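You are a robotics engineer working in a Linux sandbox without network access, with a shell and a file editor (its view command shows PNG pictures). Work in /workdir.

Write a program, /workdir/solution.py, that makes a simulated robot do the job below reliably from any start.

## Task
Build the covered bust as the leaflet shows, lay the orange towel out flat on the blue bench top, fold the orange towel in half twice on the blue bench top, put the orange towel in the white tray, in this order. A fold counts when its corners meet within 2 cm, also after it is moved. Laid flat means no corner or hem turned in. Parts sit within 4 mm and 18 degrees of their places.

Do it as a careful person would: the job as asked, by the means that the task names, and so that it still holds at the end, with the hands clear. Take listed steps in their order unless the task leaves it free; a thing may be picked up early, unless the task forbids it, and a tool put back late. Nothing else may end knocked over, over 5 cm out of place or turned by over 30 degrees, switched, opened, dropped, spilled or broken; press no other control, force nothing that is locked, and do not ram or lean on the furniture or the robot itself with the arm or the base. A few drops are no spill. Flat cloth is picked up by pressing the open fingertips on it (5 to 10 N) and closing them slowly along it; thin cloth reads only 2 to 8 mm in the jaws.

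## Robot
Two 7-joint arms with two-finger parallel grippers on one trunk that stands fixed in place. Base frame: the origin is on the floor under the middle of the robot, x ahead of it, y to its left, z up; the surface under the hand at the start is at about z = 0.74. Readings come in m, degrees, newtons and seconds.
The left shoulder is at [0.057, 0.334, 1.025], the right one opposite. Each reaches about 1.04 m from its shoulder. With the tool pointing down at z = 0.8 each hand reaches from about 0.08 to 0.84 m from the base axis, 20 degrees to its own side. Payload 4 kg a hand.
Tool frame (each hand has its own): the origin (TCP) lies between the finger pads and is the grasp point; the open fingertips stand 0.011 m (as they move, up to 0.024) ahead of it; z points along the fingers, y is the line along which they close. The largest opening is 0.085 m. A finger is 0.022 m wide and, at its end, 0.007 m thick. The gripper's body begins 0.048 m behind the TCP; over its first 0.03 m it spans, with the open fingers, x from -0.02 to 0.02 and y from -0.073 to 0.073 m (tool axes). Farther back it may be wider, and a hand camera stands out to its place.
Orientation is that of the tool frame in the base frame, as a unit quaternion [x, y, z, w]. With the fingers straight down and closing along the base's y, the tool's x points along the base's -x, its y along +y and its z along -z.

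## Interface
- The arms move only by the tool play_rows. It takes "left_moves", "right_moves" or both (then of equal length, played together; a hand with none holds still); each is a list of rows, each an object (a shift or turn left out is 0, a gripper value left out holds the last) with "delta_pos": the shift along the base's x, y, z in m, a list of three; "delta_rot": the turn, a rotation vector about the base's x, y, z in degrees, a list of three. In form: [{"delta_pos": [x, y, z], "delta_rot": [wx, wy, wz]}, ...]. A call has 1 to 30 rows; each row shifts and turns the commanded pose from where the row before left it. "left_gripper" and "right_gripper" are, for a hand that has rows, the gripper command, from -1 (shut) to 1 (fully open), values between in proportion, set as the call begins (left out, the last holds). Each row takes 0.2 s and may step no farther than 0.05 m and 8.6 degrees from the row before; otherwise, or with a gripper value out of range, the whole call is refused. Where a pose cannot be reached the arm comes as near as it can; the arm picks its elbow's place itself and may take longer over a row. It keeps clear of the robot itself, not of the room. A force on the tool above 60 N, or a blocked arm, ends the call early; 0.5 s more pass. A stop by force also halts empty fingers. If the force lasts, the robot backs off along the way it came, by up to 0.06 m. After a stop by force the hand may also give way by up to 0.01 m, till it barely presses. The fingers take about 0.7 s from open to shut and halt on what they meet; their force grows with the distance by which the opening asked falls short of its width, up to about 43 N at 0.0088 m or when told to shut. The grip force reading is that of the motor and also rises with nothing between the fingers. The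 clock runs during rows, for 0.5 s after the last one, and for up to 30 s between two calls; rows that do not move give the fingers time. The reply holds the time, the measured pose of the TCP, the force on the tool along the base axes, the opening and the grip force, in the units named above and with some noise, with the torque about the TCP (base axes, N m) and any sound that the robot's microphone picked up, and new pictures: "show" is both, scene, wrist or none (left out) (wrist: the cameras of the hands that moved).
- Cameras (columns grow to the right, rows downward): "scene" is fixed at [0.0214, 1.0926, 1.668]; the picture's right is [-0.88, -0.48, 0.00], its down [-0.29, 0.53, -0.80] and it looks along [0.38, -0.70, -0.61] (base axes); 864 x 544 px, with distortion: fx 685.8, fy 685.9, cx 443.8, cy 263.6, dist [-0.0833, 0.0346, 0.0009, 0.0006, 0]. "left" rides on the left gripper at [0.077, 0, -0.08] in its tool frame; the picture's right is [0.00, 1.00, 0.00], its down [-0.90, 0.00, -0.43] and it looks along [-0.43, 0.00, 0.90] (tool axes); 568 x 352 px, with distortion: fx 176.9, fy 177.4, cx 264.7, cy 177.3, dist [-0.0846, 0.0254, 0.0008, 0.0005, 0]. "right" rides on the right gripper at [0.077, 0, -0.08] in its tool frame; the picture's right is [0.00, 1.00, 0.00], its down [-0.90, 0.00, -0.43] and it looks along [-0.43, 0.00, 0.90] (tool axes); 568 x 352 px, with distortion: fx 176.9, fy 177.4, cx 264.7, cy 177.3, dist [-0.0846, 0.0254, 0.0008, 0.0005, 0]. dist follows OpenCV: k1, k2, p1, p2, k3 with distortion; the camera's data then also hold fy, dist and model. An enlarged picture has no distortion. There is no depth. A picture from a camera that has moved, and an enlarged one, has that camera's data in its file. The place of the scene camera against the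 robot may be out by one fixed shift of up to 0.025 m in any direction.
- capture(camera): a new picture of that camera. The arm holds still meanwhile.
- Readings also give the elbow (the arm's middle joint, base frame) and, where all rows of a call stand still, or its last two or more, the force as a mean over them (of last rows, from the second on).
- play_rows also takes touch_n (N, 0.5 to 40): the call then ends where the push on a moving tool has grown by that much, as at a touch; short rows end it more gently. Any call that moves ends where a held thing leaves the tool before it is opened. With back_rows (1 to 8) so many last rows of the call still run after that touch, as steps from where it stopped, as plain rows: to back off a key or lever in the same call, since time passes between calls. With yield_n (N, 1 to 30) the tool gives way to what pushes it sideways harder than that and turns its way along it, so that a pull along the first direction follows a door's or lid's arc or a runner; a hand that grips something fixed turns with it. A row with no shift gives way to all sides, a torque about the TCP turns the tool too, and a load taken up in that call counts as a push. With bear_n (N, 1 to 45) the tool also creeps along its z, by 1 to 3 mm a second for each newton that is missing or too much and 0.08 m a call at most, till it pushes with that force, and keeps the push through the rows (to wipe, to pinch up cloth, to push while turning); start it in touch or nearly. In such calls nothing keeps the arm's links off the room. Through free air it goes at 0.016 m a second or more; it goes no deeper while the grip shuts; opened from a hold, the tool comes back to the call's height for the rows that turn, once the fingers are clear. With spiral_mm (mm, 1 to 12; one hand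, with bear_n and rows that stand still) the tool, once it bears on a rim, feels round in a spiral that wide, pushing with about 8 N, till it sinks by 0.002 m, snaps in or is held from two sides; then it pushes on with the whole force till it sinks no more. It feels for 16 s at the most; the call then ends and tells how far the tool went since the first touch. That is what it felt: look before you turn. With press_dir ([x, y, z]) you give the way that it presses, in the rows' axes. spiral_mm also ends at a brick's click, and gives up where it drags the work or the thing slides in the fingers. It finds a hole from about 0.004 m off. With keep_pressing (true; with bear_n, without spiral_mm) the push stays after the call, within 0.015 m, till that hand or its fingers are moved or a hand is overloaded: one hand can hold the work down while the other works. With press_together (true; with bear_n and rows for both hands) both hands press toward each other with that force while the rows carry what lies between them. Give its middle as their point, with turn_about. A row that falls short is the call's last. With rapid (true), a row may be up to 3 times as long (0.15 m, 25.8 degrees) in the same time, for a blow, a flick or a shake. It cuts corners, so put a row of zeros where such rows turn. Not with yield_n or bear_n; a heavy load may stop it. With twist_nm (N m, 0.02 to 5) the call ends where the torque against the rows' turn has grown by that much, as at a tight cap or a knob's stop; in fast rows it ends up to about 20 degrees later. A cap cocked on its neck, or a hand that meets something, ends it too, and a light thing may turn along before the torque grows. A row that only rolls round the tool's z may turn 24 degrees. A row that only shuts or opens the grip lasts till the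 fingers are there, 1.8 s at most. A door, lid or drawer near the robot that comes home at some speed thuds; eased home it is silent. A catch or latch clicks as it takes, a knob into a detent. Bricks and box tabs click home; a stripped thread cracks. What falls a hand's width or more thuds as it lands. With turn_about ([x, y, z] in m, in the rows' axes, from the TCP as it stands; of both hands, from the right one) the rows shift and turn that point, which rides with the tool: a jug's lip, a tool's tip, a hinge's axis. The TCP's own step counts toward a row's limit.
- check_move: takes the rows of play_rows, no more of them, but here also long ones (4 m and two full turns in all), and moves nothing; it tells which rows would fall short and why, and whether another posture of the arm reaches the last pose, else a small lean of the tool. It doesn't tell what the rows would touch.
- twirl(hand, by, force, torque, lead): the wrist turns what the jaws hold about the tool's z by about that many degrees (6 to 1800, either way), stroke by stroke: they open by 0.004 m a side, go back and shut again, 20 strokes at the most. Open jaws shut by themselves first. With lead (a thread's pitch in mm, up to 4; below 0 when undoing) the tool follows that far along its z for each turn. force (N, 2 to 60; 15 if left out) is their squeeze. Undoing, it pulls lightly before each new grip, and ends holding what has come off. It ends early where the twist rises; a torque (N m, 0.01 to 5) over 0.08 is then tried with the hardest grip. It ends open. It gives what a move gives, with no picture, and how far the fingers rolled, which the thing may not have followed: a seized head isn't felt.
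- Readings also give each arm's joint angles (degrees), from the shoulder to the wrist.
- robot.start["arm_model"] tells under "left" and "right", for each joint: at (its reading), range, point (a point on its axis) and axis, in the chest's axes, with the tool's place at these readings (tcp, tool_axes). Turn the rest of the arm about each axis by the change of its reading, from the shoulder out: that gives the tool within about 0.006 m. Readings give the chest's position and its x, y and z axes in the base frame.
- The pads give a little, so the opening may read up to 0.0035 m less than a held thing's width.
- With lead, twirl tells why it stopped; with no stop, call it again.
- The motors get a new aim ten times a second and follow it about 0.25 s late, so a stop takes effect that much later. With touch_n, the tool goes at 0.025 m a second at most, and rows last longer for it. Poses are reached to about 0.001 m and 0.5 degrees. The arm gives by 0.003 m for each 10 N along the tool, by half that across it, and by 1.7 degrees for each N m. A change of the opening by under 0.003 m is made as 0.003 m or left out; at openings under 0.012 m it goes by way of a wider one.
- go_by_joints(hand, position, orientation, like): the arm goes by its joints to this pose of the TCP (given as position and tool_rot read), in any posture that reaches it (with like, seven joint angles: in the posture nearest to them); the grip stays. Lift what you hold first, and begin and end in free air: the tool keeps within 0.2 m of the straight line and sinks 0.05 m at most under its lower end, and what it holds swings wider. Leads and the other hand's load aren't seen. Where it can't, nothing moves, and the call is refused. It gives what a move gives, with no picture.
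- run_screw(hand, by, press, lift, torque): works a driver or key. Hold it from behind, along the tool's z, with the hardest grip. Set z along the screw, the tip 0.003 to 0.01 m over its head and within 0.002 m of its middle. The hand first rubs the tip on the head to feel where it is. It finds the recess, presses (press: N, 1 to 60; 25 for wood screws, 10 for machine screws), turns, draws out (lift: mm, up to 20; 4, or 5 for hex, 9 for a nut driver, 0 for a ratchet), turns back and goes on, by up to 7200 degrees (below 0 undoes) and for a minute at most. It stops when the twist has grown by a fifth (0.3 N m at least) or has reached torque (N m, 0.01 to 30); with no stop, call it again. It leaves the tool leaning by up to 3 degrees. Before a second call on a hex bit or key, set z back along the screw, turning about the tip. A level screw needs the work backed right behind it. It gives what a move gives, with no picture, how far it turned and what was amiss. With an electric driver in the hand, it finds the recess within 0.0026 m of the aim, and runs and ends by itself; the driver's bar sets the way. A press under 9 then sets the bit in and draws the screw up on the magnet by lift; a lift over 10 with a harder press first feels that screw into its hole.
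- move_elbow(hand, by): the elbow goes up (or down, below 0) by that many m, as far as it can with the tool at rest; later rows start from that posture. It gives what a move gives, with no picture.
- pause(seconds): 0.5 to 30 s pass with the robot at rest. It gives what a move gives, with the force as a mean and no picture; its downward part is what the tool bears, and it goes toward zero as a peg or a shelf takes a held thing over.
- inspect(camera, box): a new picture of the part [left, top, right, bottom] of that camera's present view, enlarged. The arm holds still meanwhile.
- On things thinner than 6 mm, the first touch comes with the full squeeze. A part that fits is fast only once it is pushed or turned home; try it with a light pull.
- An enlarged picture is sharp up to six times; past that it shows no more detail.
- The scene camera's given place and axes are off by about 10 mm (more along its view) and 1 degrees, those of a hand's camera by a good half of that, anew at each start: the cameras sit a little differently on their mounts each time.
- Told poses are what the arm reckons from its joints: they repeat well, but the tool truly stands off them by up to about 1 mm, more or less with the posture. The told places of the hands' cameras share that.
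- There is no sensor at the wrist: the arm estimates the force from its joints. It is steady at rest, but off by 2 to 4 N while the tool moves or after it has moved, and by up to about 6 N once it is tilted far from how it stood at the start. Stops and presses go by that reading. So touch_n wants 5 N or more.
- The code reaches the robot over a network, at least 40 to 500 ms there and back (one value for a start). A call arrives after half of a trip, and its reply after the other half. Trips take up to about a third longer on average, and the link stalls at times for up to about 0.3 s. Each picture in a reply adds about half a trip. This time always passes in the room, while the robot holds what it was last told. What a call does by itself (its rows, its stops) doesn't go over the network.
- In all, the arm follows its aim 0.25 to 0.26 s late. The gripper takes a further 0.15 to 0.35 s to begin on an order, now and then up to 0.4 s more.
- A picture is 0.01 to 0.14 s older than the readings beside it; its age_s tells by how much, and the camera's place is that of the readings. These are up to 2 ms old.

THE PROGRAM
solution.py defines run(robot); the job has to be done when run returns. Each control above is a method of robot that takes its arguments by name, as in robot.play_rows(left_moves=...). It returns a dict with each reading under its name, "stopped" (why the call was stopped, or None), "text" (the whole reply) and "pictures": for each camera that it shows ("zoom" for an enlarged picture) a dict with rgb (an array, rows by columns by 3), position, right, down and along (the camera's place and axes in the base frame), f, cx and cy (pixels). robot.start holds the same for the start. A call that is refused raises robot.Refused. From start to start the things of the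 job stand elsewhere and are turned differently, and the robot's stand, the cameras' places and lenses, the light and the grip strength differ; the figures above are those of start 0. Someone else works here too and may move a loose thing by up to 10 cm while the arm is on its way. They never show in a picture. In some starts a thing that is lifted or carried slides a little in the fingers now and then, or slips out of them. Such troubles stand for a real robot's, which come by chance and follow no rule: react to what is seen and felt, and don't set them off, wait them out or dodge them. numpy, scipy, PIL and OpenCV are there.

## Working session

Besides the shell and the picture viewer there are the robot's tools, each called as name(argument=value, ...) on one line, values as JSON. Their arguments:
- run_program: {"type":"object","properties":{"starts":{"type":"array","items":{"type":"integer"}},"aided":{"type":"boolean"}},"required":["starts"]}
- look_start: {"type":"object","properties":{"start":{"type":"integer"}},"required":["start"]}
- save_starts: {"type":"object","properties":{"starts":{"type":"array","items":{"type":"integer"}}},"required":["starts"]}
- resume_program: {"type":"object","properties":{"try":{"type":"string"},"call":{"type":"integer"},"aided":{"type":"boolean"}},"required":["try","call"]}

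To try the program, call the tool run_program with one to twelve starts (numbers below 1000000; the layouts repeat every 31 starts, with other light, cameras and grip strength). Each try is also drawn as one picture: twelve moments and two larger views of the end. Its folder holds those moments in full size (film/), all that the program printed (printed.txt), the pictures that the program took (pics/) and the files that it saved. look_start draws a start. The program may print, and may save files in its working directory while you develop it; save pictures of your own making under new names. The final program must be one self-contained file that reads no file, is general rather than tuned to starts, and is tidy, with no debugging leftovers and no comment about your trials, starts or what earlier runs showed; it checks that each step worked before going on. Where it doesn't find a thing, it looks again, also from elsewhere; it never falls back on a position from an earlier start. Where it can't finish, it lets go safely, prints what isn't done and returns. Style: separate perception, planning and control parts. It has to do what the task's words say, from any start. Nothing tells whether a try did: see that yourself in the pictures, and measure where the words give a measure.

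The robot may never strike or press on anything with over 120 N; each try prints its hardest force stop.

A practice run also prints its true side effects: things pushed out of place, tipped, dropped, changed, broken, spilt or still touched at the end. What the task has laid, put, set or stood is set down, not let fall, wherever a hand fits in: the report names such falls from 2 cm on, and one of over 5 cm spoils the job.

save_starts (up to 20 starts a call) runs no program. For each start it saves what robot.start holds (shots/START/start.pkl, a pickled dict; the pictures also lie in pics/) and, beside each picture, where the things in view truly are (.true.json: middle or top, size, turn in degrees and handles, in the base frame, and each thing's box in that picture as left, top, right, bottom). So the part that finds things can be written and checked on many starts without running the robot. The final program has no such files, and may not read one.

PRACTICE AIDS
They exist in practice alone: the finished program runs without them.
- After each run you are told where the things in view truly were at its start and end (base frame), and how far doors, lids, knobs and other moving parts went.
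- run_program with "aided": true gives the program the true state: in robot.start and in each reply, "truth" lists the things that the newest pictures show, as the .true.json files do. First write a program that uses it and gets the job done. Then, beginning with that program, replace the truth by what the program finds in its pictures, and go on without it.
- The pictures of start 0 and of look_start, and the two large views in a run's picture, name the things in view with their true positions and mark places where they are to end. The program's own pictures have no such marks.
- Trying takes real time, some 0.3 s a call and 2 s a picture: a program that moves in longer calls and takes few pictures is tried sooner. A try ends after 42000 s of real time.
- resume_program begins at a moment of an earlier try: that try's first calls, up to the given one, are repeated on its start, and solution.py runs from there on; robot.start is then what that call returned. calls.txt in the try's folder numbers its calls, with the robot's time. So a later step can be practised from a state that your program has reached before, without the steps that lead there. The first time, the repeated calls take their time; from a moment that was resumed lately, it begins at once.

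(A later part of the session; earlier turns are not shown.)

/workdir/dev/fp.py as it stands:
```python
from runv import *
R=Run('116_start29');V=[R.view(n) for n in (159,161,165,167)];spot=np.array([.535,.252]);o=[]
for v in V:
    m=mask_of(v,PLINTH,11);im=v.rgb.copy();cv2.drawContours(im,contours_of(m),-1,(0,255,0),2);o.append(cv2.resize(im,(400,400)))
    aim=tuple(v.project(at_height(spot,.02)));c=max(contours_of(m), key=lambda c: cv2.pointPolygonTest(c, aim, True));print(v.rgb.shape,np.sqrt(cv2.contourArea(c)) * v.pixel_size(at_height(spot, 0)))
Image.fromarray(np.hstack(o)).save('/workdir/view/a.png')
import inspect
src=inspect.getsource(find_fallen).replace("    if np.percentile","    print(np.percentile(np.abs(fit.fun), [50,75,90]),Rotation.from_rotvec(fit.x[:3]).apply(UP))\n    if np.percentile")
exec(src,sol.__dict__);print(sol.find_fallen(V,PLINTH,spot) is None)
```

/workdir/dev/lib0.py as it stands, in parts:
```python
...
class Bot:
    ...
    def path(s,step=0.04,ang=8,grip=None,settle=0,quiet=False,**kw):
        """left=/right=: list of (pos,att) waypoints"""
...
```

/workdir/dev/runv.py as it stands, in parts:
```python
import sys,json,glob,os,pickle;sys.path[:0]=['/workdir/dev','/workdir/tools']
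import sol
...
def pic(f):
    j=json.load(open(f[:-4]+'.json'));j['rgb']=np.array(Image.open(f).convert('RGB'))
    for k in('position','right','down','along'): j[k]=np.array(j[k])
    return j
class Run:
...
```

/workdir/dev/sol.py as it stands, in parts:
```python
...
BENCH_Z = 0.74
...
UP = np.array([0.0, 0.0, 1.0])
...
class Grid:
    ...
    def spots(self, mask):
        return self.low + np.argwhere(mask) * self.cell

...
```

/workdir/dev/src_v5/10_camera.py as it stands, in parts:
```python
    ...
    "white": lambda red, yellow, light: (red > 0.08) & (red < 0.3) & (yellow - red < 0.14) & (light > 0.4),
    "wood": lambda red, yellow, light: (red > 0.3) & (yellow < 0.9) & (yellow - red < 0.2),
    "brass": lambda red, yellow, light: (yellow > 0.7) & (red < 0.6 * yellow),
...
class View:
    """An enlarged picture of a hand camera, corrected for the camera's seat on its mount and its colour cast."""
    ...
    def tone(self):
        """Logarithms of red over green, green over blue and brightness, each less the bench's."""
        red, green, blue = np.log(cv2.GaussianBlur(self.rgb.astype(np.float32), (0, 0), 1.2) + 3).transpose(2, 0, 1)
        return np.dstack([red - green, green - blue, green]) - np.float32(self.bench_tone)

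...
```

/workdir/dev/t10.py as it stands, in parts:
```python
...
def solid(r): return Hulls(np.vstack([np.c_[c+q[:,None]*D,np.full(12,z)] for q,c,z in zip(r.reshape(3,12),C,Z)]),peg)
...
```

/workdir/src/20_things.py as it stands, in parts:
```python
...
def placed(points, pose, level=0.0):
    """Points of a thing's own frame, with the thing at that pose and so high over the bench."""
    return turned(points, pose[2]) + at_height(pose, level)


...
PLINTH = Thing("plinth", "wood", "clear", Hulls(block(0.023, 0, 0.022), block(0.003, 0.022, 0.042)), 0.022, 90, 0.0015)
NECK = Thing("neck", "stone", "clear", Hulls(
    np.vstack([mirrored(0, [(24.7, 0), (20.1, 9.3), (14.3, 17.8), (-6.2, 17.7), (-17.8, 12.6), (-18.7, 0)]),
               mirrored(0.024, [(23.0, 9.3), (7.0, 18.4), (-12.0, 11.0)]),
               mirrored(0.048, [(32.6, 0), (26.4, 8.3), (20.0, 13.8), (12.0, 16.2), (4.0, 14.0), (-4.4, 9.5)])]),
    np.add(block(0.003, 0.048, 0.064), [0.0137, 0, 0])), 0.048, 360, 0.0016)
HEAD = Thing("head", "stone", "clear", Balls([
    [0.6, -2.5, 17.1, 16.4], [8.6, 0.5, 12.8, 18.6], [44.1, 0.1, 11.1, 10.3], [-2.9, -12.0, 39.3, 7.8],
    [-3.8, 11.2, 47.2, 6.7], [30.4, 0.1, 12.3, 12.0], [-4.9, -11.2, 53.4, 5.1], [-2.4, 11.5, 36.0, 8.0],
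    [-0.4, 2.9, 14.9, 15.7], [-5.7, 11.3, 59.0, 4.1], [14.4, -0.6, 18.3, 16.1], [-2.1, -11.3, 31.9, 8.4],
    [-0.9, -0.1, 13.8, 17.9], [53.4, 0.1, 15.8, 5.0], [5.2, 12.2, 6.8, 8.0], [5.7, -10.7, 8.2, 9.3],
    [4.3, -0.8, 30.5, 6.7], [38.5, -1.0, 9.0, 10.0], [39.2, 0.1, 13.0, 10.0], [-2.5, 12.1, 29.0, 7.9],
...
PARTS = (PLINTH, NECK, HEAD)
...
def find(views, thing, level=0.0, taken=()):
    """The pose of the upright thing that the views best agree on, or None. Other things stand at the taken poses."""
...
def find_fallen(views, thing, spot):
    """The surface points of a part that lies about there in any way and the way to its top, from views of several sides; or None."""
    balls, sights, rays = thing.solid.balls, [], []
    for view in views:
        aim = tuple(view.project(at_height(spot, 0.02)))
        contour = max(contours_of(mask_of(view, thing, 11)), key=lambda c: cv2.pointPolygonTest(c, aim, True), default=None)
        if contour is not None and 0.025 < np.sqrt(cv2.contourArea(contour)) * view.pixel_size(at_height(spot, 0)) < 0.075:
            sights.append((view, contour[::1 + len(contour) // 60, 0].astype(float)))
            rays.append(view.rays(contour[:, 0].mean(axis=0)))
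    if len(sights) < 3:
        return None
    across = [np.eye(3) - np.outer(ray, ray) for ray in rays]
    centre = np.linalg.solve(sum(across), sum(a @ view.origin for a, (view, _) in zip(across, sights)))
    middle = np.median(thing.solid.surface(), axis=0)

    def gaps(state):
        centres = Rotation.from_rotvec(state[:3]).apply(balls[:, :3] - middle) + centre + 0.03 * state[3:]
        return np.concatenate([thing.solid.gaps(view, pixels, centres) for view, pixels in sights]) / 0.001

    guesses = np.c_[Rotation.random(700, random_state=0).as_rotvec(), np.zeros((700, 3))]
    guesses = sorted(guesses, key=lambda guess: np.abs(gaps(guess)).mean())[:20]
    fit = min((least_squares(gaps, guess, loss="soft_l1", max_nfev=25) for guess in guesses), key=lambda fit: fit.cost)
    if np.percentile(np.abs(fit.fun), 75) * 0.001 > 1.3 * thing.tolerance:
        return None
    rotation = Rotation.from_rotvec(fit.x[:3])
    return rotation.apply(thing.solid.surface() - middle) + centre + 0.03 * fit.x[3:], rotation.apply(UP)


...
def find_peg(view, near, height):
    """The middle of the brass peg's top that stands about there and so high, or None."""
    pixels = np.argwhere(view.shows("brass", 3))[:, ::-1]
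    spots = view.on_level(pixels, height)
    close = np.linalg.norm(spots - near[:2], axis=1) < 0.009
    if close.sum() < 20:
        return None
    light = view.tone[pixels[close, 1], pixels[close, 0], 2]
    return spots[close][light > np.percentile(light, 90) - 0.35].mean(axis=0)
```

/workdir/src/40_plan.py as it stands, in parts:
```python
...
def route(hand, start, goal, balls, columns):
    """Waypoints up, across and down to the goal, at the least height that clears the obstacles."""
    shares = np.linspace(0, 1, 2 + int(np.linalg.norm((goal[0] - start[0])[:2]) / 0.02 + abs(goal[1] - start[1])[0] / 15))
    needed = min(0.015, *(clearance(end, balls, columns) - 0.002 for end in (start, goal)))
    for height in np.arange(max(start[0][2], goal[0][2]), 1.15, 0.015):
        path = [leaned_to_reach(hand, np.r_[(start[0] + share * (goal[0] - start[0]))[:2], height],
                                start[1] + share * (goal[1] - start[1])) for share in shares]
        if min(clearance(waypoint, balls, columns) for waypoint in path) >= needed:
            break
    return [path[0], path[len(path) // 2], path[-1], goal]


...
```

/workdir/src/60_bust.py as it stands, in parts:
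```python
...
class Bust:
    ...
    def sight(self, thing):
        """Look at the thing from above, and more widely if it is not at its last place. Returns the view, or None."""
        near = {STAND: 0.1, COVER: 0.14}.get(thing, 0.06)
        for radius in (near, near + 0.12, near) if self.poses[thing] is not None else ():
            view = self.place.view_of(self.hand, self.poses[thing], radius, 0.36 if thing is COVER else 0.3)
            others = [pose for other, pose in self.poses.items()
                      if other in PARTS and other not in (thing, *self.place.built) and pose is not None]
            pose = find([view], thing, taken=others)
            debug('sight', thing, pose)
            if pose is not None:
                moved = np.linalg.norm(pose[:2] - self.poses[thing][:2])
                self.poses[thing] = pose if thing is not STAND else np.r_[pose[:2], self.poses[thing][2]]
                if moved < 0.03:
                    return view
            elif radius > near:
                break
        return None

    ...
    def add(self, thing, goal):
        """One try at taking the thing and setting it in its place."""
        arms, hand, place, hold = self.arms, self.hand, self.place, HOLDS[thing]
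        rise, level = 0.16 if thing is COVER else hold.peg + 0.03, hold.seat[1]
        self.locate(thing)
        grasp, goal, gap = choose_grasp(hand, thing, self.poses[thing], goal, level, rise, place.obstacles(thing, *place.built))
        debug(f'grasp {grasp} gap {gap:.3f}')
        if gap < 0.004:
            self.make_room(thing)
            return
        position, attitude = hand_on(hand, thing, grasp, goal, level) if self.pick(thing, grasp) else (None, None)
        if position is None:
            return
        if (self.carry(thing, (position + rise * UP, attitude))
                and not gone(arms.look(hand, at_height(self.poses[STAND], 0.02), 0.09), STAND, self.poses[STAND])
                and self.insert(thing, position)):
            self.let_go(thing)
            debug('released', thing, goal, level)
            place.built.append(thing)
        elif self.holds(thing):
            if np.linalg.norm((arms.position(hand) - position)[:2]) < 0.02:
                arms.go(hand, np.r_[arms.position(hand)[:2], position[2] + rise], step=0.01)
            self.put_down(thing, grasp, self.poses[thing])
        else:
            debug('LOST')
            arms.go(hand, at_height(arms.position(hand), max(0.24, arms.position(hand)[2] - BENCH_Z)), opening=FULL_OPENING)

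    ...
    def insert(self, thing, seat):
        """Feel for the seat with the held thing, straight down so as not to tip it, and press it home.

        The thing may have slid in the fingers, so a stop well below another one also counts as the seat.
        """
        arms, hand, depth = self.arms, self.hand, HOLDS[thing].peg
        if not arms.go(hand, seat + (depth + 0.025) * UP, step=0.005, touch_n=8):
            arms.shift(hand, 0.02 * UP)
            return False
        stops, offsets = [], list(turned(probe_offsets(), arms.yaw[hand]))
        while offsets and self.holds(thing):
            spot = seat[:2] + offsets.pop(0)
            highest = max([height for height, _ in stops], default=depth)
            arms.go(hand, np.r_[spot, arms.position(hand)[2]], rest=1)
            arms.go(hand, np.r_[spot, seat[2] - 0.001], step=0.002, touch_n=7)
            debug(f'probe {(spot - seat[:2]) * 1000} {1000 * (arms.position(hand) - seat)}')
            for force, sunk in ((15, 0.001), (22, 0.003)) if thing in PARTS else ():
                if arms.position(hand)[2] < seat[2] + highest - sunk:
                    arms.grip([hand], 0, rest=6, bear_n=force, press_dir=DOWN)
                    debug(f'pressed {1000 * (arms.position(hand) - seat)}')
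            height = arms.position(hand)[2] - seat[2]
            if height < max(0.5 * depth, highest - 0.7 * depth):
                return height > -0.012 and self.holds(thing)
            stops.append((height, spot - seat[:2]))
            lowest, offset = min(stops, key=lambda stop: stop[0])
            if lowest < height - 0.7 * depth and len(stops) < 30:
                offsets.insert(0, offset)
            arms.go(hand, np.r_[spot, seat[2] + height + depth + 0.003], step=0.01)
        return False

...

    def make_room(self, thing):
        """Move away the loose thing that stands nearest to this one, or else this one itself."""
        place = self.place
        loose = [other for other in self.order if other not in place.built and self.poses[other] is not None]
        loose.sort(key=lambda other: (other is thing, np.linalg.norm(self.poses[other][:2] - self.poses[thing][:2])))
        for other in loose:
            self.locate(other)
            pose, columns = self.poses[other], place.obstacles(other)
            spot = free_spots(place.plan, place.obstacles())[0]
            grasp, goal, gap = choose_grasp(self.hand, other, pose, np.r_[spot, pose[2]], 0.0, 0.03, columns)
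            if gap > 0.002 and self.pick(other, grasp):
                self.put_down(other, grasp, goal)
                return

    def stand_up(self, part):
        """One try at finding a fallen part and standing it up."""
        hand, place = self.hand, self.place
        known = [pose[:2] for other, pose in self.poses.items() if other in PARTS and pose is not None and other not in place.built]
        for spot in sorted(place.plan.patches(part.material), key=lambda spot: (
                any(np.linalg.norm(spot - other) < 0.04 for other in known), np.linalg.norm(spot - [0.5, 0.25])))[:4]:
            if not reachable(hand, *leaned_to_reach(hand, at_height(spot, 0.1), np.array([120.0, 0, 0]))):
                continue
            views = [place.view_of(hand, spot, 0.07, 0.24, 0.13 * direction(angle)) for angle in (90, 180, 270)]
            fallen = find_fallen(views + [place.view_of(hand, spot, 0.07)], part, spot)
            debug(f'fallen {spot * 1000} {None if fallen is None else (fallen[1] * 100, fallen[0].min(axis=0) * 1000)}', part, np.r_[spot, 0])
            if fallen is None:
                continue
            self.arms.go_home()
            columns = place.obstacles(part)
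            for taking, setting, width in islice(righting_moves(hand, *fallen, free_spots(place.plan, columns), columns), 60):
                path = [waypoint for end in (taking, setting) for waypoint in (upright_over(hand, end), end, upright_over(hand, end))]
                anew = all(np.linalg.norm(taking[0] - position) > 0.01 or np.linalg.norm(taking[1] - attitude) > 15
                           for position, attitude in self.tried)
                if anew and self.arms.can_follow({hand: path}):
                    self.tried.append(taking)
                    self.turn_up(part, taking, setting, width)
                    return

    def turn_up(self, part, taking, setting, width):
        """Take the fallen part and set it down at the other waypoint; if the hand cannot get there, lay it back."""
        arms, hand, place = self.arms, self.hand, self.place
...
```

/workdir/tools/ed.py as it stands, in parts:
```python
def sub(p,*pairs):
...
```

```bash
cd /workdir && cat tools/ed.py | head -20; python3 - <<'E'
import sys;sys.path.insert(0,'/workdir/tools')
from ed import sub
sub('src/10_camera.py',('(red > 0.3) & (yellow < 0.9) & (yellow - red < 0.2)','(red > 0.3) & (yellow < 1.16) & (yellow - red < 0.28)'))
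sub('src/40_plan.py',('''    for height in np.arange(max(start[0][2], goal[0][2]), 1.15, 0.015):
''','''    lowest = max(start[0][2], goal[0][2])
    for height in np.arange(lowest, max(1.15, lowest + 0.01), 0.015):
'''))
sub('src/20_things.py',
('''    fit = min((least_squares(gaps, guess, loss="soft_l1", max_nfev=25) for guess in guesses), key=lambda fit: fit.cost)
''','''    fit = min((least_squares(gaps, guess, loss="soft_l1", max_nfev=25) for guess in guesses),
              key=lambda fit: fit.cost + 2 * Rotation.from_rotvec(fit.x[:3]).apply(UP)[2])  # a hidden peg points down
'''),
('''    return spots[close][light > np.percentile(light, 90) - 0.35].mean(axis=0)
''','''    return spots[close][light > np.percentile(light, 90) - 0.35].mean(axis=0)


def peg_up(view, part, pose):
    """Whether the part's peg, if it has one, shows on top of it."""
    if part is HEAD:
        return True
    tip = placed(part.solid.balls[-7::2, :3].mean(axis=0), pose)
    return find_peg(view, tip, tip[2] - BENCH_Z) is not None
'''))
sub('src/60_bust.py',
('''                if moved < 0.03:
                    return view
''','''                if moved < 0.03 and (thing not in PARTS or radius == near and peg_up(view, thing, pose)):
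                    return view
'''),
('''            for force, sunk in ((15, 0.001), (22, 0.003)) if thing in PARTS else ():
''','''            caught = 0.001 if thing is PLINTH or len(stops) >= 7 else 0.003  # a round part tips if pressed on the hole's rim
            for force, sunk in ((15, caught), (22, 0.003)) if thing in PARTS else ():
'''),
('''            if lowest < height - 0.7 * depth and len(stops) < 30:
''','''            if len(stops) == 7 or lowest < height - 0.7 * depth and len(stops) < 30:
'''),
('''            self.make_room(thing)
''','''            self.make_room(self.poses[thing])
'''),
(('    def make_room(self, thing):','        for other in loose:'),'''    def make_room(self, spot):
        """Move away the loose thing that stands nearest beside the spot, or else the one that stands on it."""
        place = self.place
        away = {other: np.linalg.norm(self.poses[other][:2] - spot[:2]) for other in self.order
                if other not in place.built and self.poses[other] is not None}
        loose = sorted((other for other in away if away[other] < 0.22), key=lambda other: (away[other] < 0.01, away[other]))
'''),
('''                    self.turn_up(part, taking, setting, width)
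                    return
''','''                    self.turn_up(part, taking, setting, width)
                    return
            self.make_room(spot)
            return
'''))
E
sed -n '/def make_room/,/def turn_up/p' src/60_bust.py; ./mk.sh && python3 dev/fp.py && python3 -c "
import sys;sys.path.insert(0,'dev')
from runv import *
print(PLINTH.solid.balls[-7::2],NECK.solid.balls[-7::2])
for d,ns in (('116_start1',(137,139)),('116_start7',(77,79,81))):
    R=Run(d);calls=[l.split() for l in open(R.d+'/calls.txt') if l[0].isdigit()];idx={int(c[0]):i for i,c in enumerate(c for c in calls if c[3]=='inspect')}
    for n in ns:
        if n in idx:
            v=View(pic(R.files[idx[n]]),R.mount['left'],R.tone['left']);p=find([v],PLINTH);print(d,n,p,p is not None and peg_up(v,PLINTH,p))
"
```

```text
def sub(p,*pairs):
    p='/workdir/'+p;s=open(p).read()
    for a,b in pairs:
        if isinstance(a,tuple): i=s.index(a[0]);j=s.index(a[1],i) if a[1] else len(s);s=s[:i]+b+s[j:]
        else:
            assert a in s,a
            s=s.replace(a,b)
    open(p,'w').write(s)
    def make_room(self, spot):
        """Move away the loose thing that stands nearest beside the spot, or else the one that stands on it."""
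        place = self.place
        away = {other: np.linalg.norm(self.poses[other][:2] - spot[:2]) for other in self.order
                if other not in place.built and self.poses[other] is not None}
        loose = sorted((other for other in away if away[other] < 0.22), key=lambda other: (away[other] < 0.01, away[other]))
        for other in loose:
            self.locate(other)
            pose, columns = self.poses[other], place.obstacles(other)
            spot = free_spots(place.plan, place.obstacles())[0]
            grasp, goal, gap = choose_grasp(self.hand, other, pose, np.r_[spot, pose[2]], 0.0, 0.03, columns)
            if gap > 0.002 and self.pick(other, grasp):
                self.put_down(other, grasp, goal)
                return

    def stand_up(self, part):
        """One try at finding a fallen part and standing it up."""
        hand, place = self.hand, self.place
        known = [pose[:2] for other, pose in self.poses.items() if other in PARTS and pose is not None and other not in place.built]
        for spot in sorted(place.plan.patches(part.material), key=lambda spot: (
                any(np.linalg.norm(spot - other) < 0.04 for other in known), np.linalg.norm(spot - [0.5, 0.25])))[:4]:
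            if not reachable(hand, *leaned_to_reach(hand, at_height(spot, 0.1), np.array([120.0, 0, 0]))):
                continue
            views = [place.view_of(hand, spot, 0.07, 0.24, 0.13 * direction(angle)) for angle in (90, 180, 270)]
            fallen = find_fallen(views + [place.view_of(hand, spot, 0.07)], part, spot)
            debug(f'fallen {spot * 1000} {None if fallen is None else (fallen[1] * 100, fallen[0].min(axis=0) * 1000)}', part, np.r_[spot, 0])
            if fallen is None:
                continue
            self.arms.go_home()
            columns = place.obstacles(part)
            for taking, setting, width in islice(righting_moves(hand, *fallen, free_spots(place.plan, columns), columns), 60):
                path = [waypoint for end in (taking, setting) for waypoint in (upright_over(hand, end), end, upright_over(hand, end))]
                anew = all(np.linalg.norm(taking[0] - position) > 0.01 or np.linalg.norm(taking[1] - attitude) > 15
                           for position, attitude in self.tried)
                if anew and self.arms.can_follow({hand: path}):
                    self.tried.append(taking)
                    self.turn_up(part, taking, setting, width)
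                    return
            self.make_room(spot)
            return

    def turn_up(self, part, taking, setting, width):
(351, 568, 3) 0.05382596120449784
(351, 568, 3) 0.049497512857252145
(351, 568, 3) 0.05195033774303248
(351, 568, 3) 0.054680813265317596
[0.31091727 0.54315662 0.90720876] [-0.67810013 -0.20080715 -0.70700545]
False
[[-0.003 -0.003  0.042  0.   ]
 [-0.003  0.003  0.042  0.   ]
 [ 0.003 -0.003  0.042  0.   ]
 [ 0.003  0.003  0.042  0.   ]] [[ 0.0107 -0.003   0.064   0.    ]
 [ 0.0107  0.003   0.064   0.    ]
 [ 0.0167 -0.003   0.064   0.    ]
 [ 0.0167  0.003   0.064   0.    ]]
116_start1 139 [0.49022854 0.23892588 2.22480938] False
116_start7 77 None False
116_start7 79 [ 0.45991363  0.35981085 10.23824937] False
116_start7 81 [ 0.45977755  0.35889508 10.23199504] False
```

```bash
cd /workdir && cat src/70_towel.py
```

```text
# ======================================================================================
# Job: the towel
# ======================================================================================

STEPS = 60


class Towel:
    """Lays the towel out flat, folds it twice and puts it in the tray."""

    def __init__(self, place):
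        self.place, self.arms = place, place.arms
        edge = self.view_from_above(np.array([place.plan.rough_front() + 0.04, 0.05]))
        self.site = find_site(place.plan.front_edge(edge), place.obstacles())
        self.near = np.array([self.site.front + 0.22, self.site.middle])
        self.creases = None  # once the towel is folded twice: the ways from its middle to the first and the second crease
        self.held_side, self.dragged, self.missed, self.misses = None, set(), [], 0
        self.lays = []  # for each lay since the last one by a corner: whether it left the towel open
        debug(f'site {self.site[:2]}')

    def fold_and_stow(self):
        """Look, and make the move that the towel is ready for. Where a fold has gone wrong, it is laid out anew."""
        for step in range(STEPS):
            if step % 10 == 0:
                self.find_tray()
            cloth = self.see()
            if self.creases is not None and cloth.lies_quartered(self.creases):
                debug('QUARTERED')
                if not self.place.plan.tray_holds(cloth.outline):
                    self.stow(cloth)
                elif self.corners_lie_low(cloth):
                    return
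                else:
                    self.spread(cloth)
            elif not (cloth.lies_flat() and self.fold(cloth)):
                self.spread(cloth)
        raise Trouble("the towel did not come to lie as it should")

    def view_from_above(self, spot, distance=0.45, hand=None):
        """A view straight down on the spot. Unless the hand for it is given, the other one goes out of the way."""
        arms, target, paths = self.arms, at_height(spot, 0), {}
        movers, hand = [hand] if hand else SIDE, hand or ("left" if spot[1] > 0 else "right")
        outward = unit((target - SHOULDER[hand])[:2])
        goals = [viewpoint(target, np.r_[SIDE[hand] * 180, [10, 0] + lean * outward], distance, 10) for lean in range(0, 45, 5)]
        goal = next((goal for goal in goals if reachable(hand, *goal)), goals[-1])
        for mover in movers:
            position, attitude = arms.waypoint(mover)
            paths[mover] = [leaned_to_reach(mover, np.r_[position[:2], max(position[2], 1.0)], attitude),
                            goal if mover == hand else HOME[mover]]
        arms.follow(paths, opening=FULL_OPENING, rest=1)
        return arms.look(hand, target, 0.48 * distance)

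    def see(self):
        """The towel as it lies now."""
        height = 0.002 + 0.005 * (self.creases is not None) + 0.004 * self.place.plan.tray_holds(self.near)
        for distance in (0.45, 0.45, 0.55, 0.45):
            view = self.view_from_above(self.near, distance)
            cloth = Cloth(view, self.near, height)
            debug_view(view, cloth)
            if cloth.area > 0.006:
                self.near = (cloth.outline.min(axis=0) + cloth.outline.max(axis=0)) / 2
                if cloth.whole:
                    return cloth
            else:
                self.place.survey()
                if self.place.plan.towel.any():
                    self.near = np.median(self.place.plan.grid.spots(self.place.plan.towel), axis=0)
        if cloth.area <= 0.006:
            raise Trouble("the towel was not found")
        return cloth

    def corners_lie_low(self, packet):
        spot = packet.middle - 0.06 * self.creases[0]
        self.arms.go("right", *low_viewpoint(spot), rest=1)
        view = self.arms.look("right", at_height(spot, 0), 0.14)
        debug_view(view, Cloth(view, packet.middle, packet.height))
        debug(f'corner height {1000 * packet.corner_height(self.creases, view):.0f}')
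        return packet.corner_height(self.creases, view) < 0.01

    def holding(self, hands):
        return all(0.0008 < self.arms.width(hand) < 0.02 for hand in hands)

    def come_down(self, cloth, holds):
        """Bring the open fingers to the cloth. False, with the hands still clear, if it has been moved meanwhile."""
        arms, paths = self.arms, approaches(holds)
        hand, (pinch, _) = next(iter(holds.items()))
        arms.make_way(paths)
        if not arms.follow({hand: path[:2] for hand, path in paths.items()}, opening=pinch.opening, rest=1):
            debug('hover short')
            arms.go_home()
            return False
        if not cloth.still_at(arms.look(hand, at_height(pinch.spot, 0), 0.06), pinch.spot):
            debug('towel moved')
            return False
        return arms.follow({hand: path[2:] for hand, path in paths.items()}, step=0.014)

    def take(self, cloth, holds):
        """Pinch the towel. False, with the hands clear again, if they did not catch it."""
        arms, pinches = self.arms, {hand: pinch for hand, (pinch, _) in holds.items()}
        if not self.come_down(cloth, holds):
            self.missed += [pinch.spot for pinch in pinches.values()]
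            return False
        arms.pinch(pinches, min(8 + self.misses, 10))
        debug(f'pinched {[(hand, holds[hand][1][1], round(1000 * arms.width(hand), 1)) for hand in holds]}')
        empty = [pinch.spot for hand, pinch in pinches.items() if arms.width(hand) <= 0.0014]
        self.misses = self.misses + 1 if empty else 0
        if empty:
            self.missed += empty
            arms.unpinch(holds, next(iter(pinches.values())).opening)
        return not empty

    def worth_trying(self, pinch, tries=1):
        apart = 0.012 * np.clip(self.misses, 1, 4)
        return on_the_bench(pinch, self.site) and sum(np.linalg.norm(pinch.spot - spot) < apart for spot in self.missed[-6:]) < tries

    def take_by_faces(self, slant, thickness):
        """Scoop up the overhanging towel and close the right hand on it. False, with the hand clear, if it caught too little."""
        arms, path = self.arms, edge_approach(slant)
        if arms.follow({"right": path[:3]}, opening=EDGE_OPENING):
            arms.follow({"right": path[3:]}, step=0.012, touch_n=8)
        debug(f'under {1000 * (arms.position("right") - path[-1][0])}')
        if np.linalg.norm(arms.position("right") - path[-1][0]) < 0.006:
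            for offset, height, opening in (([0.003, 0.005], -0.013, 0.043), ([0.001, 0.003], -0.006, 0.027),
                                            ([0, 0], 0, 0.012), ([0, 0], 0.002, 0)):
                arms.go("right", *pad_at(slant._replace(spot=slant.spot + offset), height, opening), step=0.008, opening=opening,
                        rest=1 if opening else 3)
            debug(f'by faces {1000 * arms.width("right"):.1f}')
            debug_shot('faces', 'right')
            if arms.width("right") > thickness:
                return True
            arms.go("right", *path[-1], step=0.008, opening=EDGE_OPENING, rest=3)
        if arms.position("right")[2] < BENCH_Z + 0.1:
            arms.follow({"right": path[-2::-1]}, step=0.02)
        return False

    def slip_out(self, slant):
        """Open the right hand a little and draw its lower finger out from between the towel's layers."""
        opening = 0.012
        self.arms.go("right", *pad_at(slant, 0.015, opening), step=0.005, opening=opening, rest=2)
        self.arms.follow({"right": [pad_at(backed_off(slant, back), height, opening)
                                    for back, height in ((0.025, 0.019), (0.036, 0.035), (0.04, 0.085))]}, step=0.008)

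    def let_go(self, hands, outward=(0, 0), stroke=0.012):
        """Open so that the inner fingers stay, stroke the pinched fold outward as far as there is room, and rise."""
        arms, opening, outward = self.arms, 0.024, np.array(outward)
        starts = {hand: arms.waypoint(hand) for hand in hands}
        stroke = next((length for length in np.arange(stroke, 0, -0.004) if all(
            clearance(shifted(start, length * outward), hand_balls(opening), self.site.columns) > 0.005 for start in starts.values())), 0)
        arms.follow({hand: [shifted(start, min(opening / 2, stroke) * outward)] for hand, start in starts.items()},
                    step=0.008, opening=opening, rest=2)
        arms.follow({hand: [leaned_to_reach(hand, *raised(shifted(start, stroke * outward), by)) for by in (0, 0.06)]
                     for hand, start in starts.items()}, step=0.009)

    def laid_anew(self, near, held_side=None):
        self.near, self.held_side, self.dragged, self.missed = near, held_side, set(), []

    def trail(self, hand, middle):
        """Hang the towel from the hand and lay it across the bench. The other hand goes out of the way first."""
        arms = self.arms
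        paths = {hand: trailing_path(hand, arms.waypoint(hand), middle, self.site)}
        arms.make_way(paths)
        done = arms.follow(paths, step=0.022, turn=6)
        debug(f'trailed {hand} {done} {arms.width(hand)}')
        self.laid_anew(arms.position(hand)[:2] - [0, SIDE[hand] * 0.2 * done])
        self.let_go([hand], (0, SIDE[hand]), STROKE)

    def give_up_hold(self):
        """Lay down whatever the hands still hold."""
        holder = max(SIDE, key=lambda hand: self.holding([hand]))
        debug(f'give up {[self.arms.width(hand) for hand in SIDE]}')
        if self.holding([holder]):
            self.arms.grip(SIDE.keys() - {holder}, PINCH_OPENING, rest=3)
            self.trail(holder, self.arms.position(holder)[:2])

    def stretch(self):
        """Draw the hands apart until the cloth between them is taut. Returns the span just short of that."""
        arms, step = self.arms, 0.008
        arms.grip(SIDE, 0, rest=3)
        slack = arms.tension()
        while self.holding(SIDE):
            span = np.linalg.norm(arms.position("left") - arms.position("right"))
            if span > 1.04 * TOWEL_LENGTH or arms.tension() - slack > 5:
                debug(f'stretched {span:.3f}')
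                return span - step
            arms.follow({hand: [shifted(arms.waypoint(hand), [0, side * step / 2])] for hand, side in SIDE.items()}, rest=2)
        return np.inf

    def lay(self, span, inward, short):
        """Lay the sheet that hangs between the hands, with its long side across the bench."""
        arms, site = self.arms, self.site
        paths, outward, held_side = forward_paths(site, span, arms.yaw), (1, 0), 2
        for sideways, way in sideways_paths(site, span, arms.yaw, inward) if short and span < 0.8 * TOWEL_LENGTH else ():
            if arms.can_follow(sideways):
                paths, outward, held_side = sideways, (0, way), 2 + way
                break
        arms.follow(paths, step=0.022, turn=6)
        down = all(arms.position(hand)[2] < BENCH_Z + 0.07 and arms.position(hand)[0] > site.front for hand in SIDE)
        debug(f'laid inward {inward} outward {outward} {down}')
        if down:
            self.let_go(SIDE, outward, STROKE)
            self.laid_anew(np.array([site.front + 0.18, site.middle]), held_side)
        return down

    def lay_by_hem(self, cloth, pinches, short):
        """Take the towel at both ends of a hem and lay it. False if the arms cannot do that."""
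        arms = self.arms
        for holds, paths in islice(two_hand_holds(pinches, self.site), 20):
            if arms.can_follow({hand: path[::3] + paths[hand] for hand, path in approaches(holds).items()}):
                break
        else:
            return False
        if self.take(cloth, holds):
            span = self.stretch() if arms.follow(paths, step=0.025, turn=6) else np.inf
            pinch, (_, attitude) = holds["left"]
            if not (span < TOWEL_LENGTH and self.lay(span, turned(pinch.inward, arms.yaw["left"] - attitude[0]), short)):
                self.give_up_hold()
        return True

    def lay_by_corner(self, cloth):
        """Hang the towel from one hand and lay it, so that its corners come to show."""
        pinches = [(worth, pinch) for worth, pinch in lone_pinches(cloth, 0.012 * np.clip(self.misses - 1, 0, 3)) if self.worth_trying(pinch)]
        for holds in one_hand_holds(pinches, self.site)[:12]:
            if self.arms.can_follow(approaches(holds)):
                if self.take(cloth, holds):
                    self.trail(*holds, cloth.middle)
                return

    def smooth(self, cloth):
        """Drag the open towel so that a hem or corner that lies under it rolls out. False if no such drag is left."""
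        side, drags = smoothing_drag(cloth, self.site, self.held_side, self.dragged) or (None, None)
        if side is None or len(self.dragged) >= 2:
            return False
        holds = {hand: (Pinch(start[0][:2], opening=0.012), start) for hand, (start, _) in drags.items()}
        self.dragged.add(side)
        if self.come_down(cloth, holds):
            self.arms.drag({hand: (shift, 0) for hand, (_, shift) in drags.items()}, 0.012, 5)
            debug(f'dragged from side {side} {[1000 * shift for _, shift in drags.values()]}')
        return True

    def spread(self, cloth):
        """One move toward a flat towel: tidy it if it lies open, else lay it by a hem whose ends show, or by a corner."""
        if cloth.lies_open() and cloth.quadrilateral[1] < 0.018 and self.smooth(cloth):
            return
        self.lays.append(cloth.lies_open())
        stuck = self.lays[-4:] == 4 * self.lays[-1:] or self.misses > 2
        pairs = [pair for pair in (long_side_pinches if cloth.lies_open() else hem_pinches)(cloth)
                 if pair[0] > 0.15 and all(map(self.worth_trying, pair[1]))]
        pairs.sort(key=lambda pair: 0.5 * (pair[1][0].spot[0] + pair[1][1].spot[0]) - pair[0])
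        debug(f'pairs {[(round(float(odds), 2), np.round(1000 * np.r_[p[0].spot, p[1].spot]).astype(int).tolist(), int(s)) for odds, p, s in pairs[:2]]}')
        if stuck or not any(self.lay_by_hem(cloth, *pair[1:]) for pair in pairs):
            self.lay_by_corner(cloth)
            self.lays = []
        self.creases = None

    def fold(self, cloth):
        """One try at both folds. False if the towel lies where the hands cannot make them."""
        arms, site = self.arms, folding_site(self.site, self.place.plan.tray)
        holds, paths = first_fold(cloth, site)
        if not (workable({hand: path[2:] for hand, path in approaches(holds).items()}, site.columns, PINCH_OPENING)
                and all(self.worth_trying(pinch, 2) for pinch, _ in holds.values())):
            debug('fold not workable')
            return False
        debug('FOLD 1')
        arms.go_home()
        if not self.take(cloth, holds):
            return True
        debug_shot('F1pinch', *SIDE)
        debug_lift(paths)
        if not (arms.follow({hand: path[:3] for hand, path in paths.items()}, step=0.02, turn=6, rest=2)
                and arms.follow({hand: path[3:] for hand, path in paths.items()}, step=0.015)):
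            self.give_up_hold()
            return True
        self.let_go(["right"], (1, 0))
        self.laid_anew(np.array([site.front + 0.05, site.middle - 0.02]))
        self.lays = 3 * [False]  # no hem of a folded towel is worth laying it by
        if not self.fold_over(site):
            arms.go("right", *HOME["right"])
            arms.shift("left", [0.06, 0, 0], step=0.015)
            self.let_go(["left"], (1, 0))
        return True

    def fold_over(self, site):
        """Turn the left half of the halved towel, whose crease the left hand still holds. False if that is not begun."""
        arms = self.arms
        for _ in range(4):
            view = self.view_from_above(self.near, 0.42, "right")
            strip = Cloth(view, self.near, 0.003)
            debug_view(view, strip)
            if not (self.holding(["left"]) and strip.lies_halved()):
                return False
            start, end, paths = second_fold(strip, arms.waypoint("left"), site)
            overhang = site.front - strip.near_corners()[0, 0]
            debug(f'HALVED overhang {1000 * overhang:.0f} {1000 * strip.tips[:2].ravel()}')
            if overhang < 0.018:
                return False
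            if overhang > 0.035:
                arms.shift("left", [overhang - 0.03, 0, 0], step=0.01)
            elif self.take_by_faces(start, TWO_LAYERS):
                debug('FOLD 2')
                if not arms.follow(paths, step=0.015, turn=6):
                    arms.follow({hand: path[-1:] for hand, path in paths.items()}, step=0.015, turn=6)
                debug(f'flipped {tw()}')
                self.let_go(["left"], strip.box.axes[0])
                debug(f'left off {tw()}')
                arms.follow({"left": [raised(arms.waypoint("left"), 0.1), (HOME["left"][0], [arms.yaw["left"]])]})
                self.slip_out(end)
                self.near, self.creases = end.spot + [0.06, 0.07], strip.box.axes
                return True
        return False

    def stow(self, packet):
        """One move toward the tray: slide the folded towel to overhang the bench's edge, or take it from there."""
        arms, plan = self.arms, self.place.plan
        site = folding_site(self.site, plan.tray)
        if plan.tray_holds(packet.middle):
            self.find_tray()
            slide = slide_to(packet, self.place.plan.tray[:2], 0, site)
        else:
            slide = slide_to_edge(packet, self.creases[1], site)
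        if slide is not None:
            press, shift, turn = slide
            debug(f'SLIDE {1000 * shift} {turn:.0f}')
            if self.come_down(packet, {"right": (Pinch(press[0][:2], opening=0.06), press)}):
                arms.drag({"right": (shift, turn)}, 0.06, 9)
                self.near, self.creases = arms.position("right")[:2], turned(self.creases, turn)
            return
        self.find_tray()
        tray = self.place.plan.tray
        start, path = stowing(packet, tray, site)
        debug('STOW')
        arms.go_home()
        if self.take_by_faces(start, FOUR_LAYERS):
            if arms.follow({"right": path}, step=0.015, turn=6):
                self.let_go(["right"], direction(tray[2]), STROKE)
            else:
                arms.set_down()
            self.near, self.creases = tray[:2], -self.creases
            arms.go_home()

    def find_tray(self):
        plan = self.place.plan
        if plan.tray is None or not plan.find_tray([self.view_from_above(plan.tray[:2])], 0.03):
            debug('tray not seen')
            self.place.survey()
        if self.place.plan.tray is None:
            raise Trouble("the tray was not found")
        debug(f'tray {self.place.plan.tray * [1000, 1000, 1]} {TRUTH["white tray"]["centre"]}')
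        self.site = find_site(self.site.front, self.place.obstacles())
```

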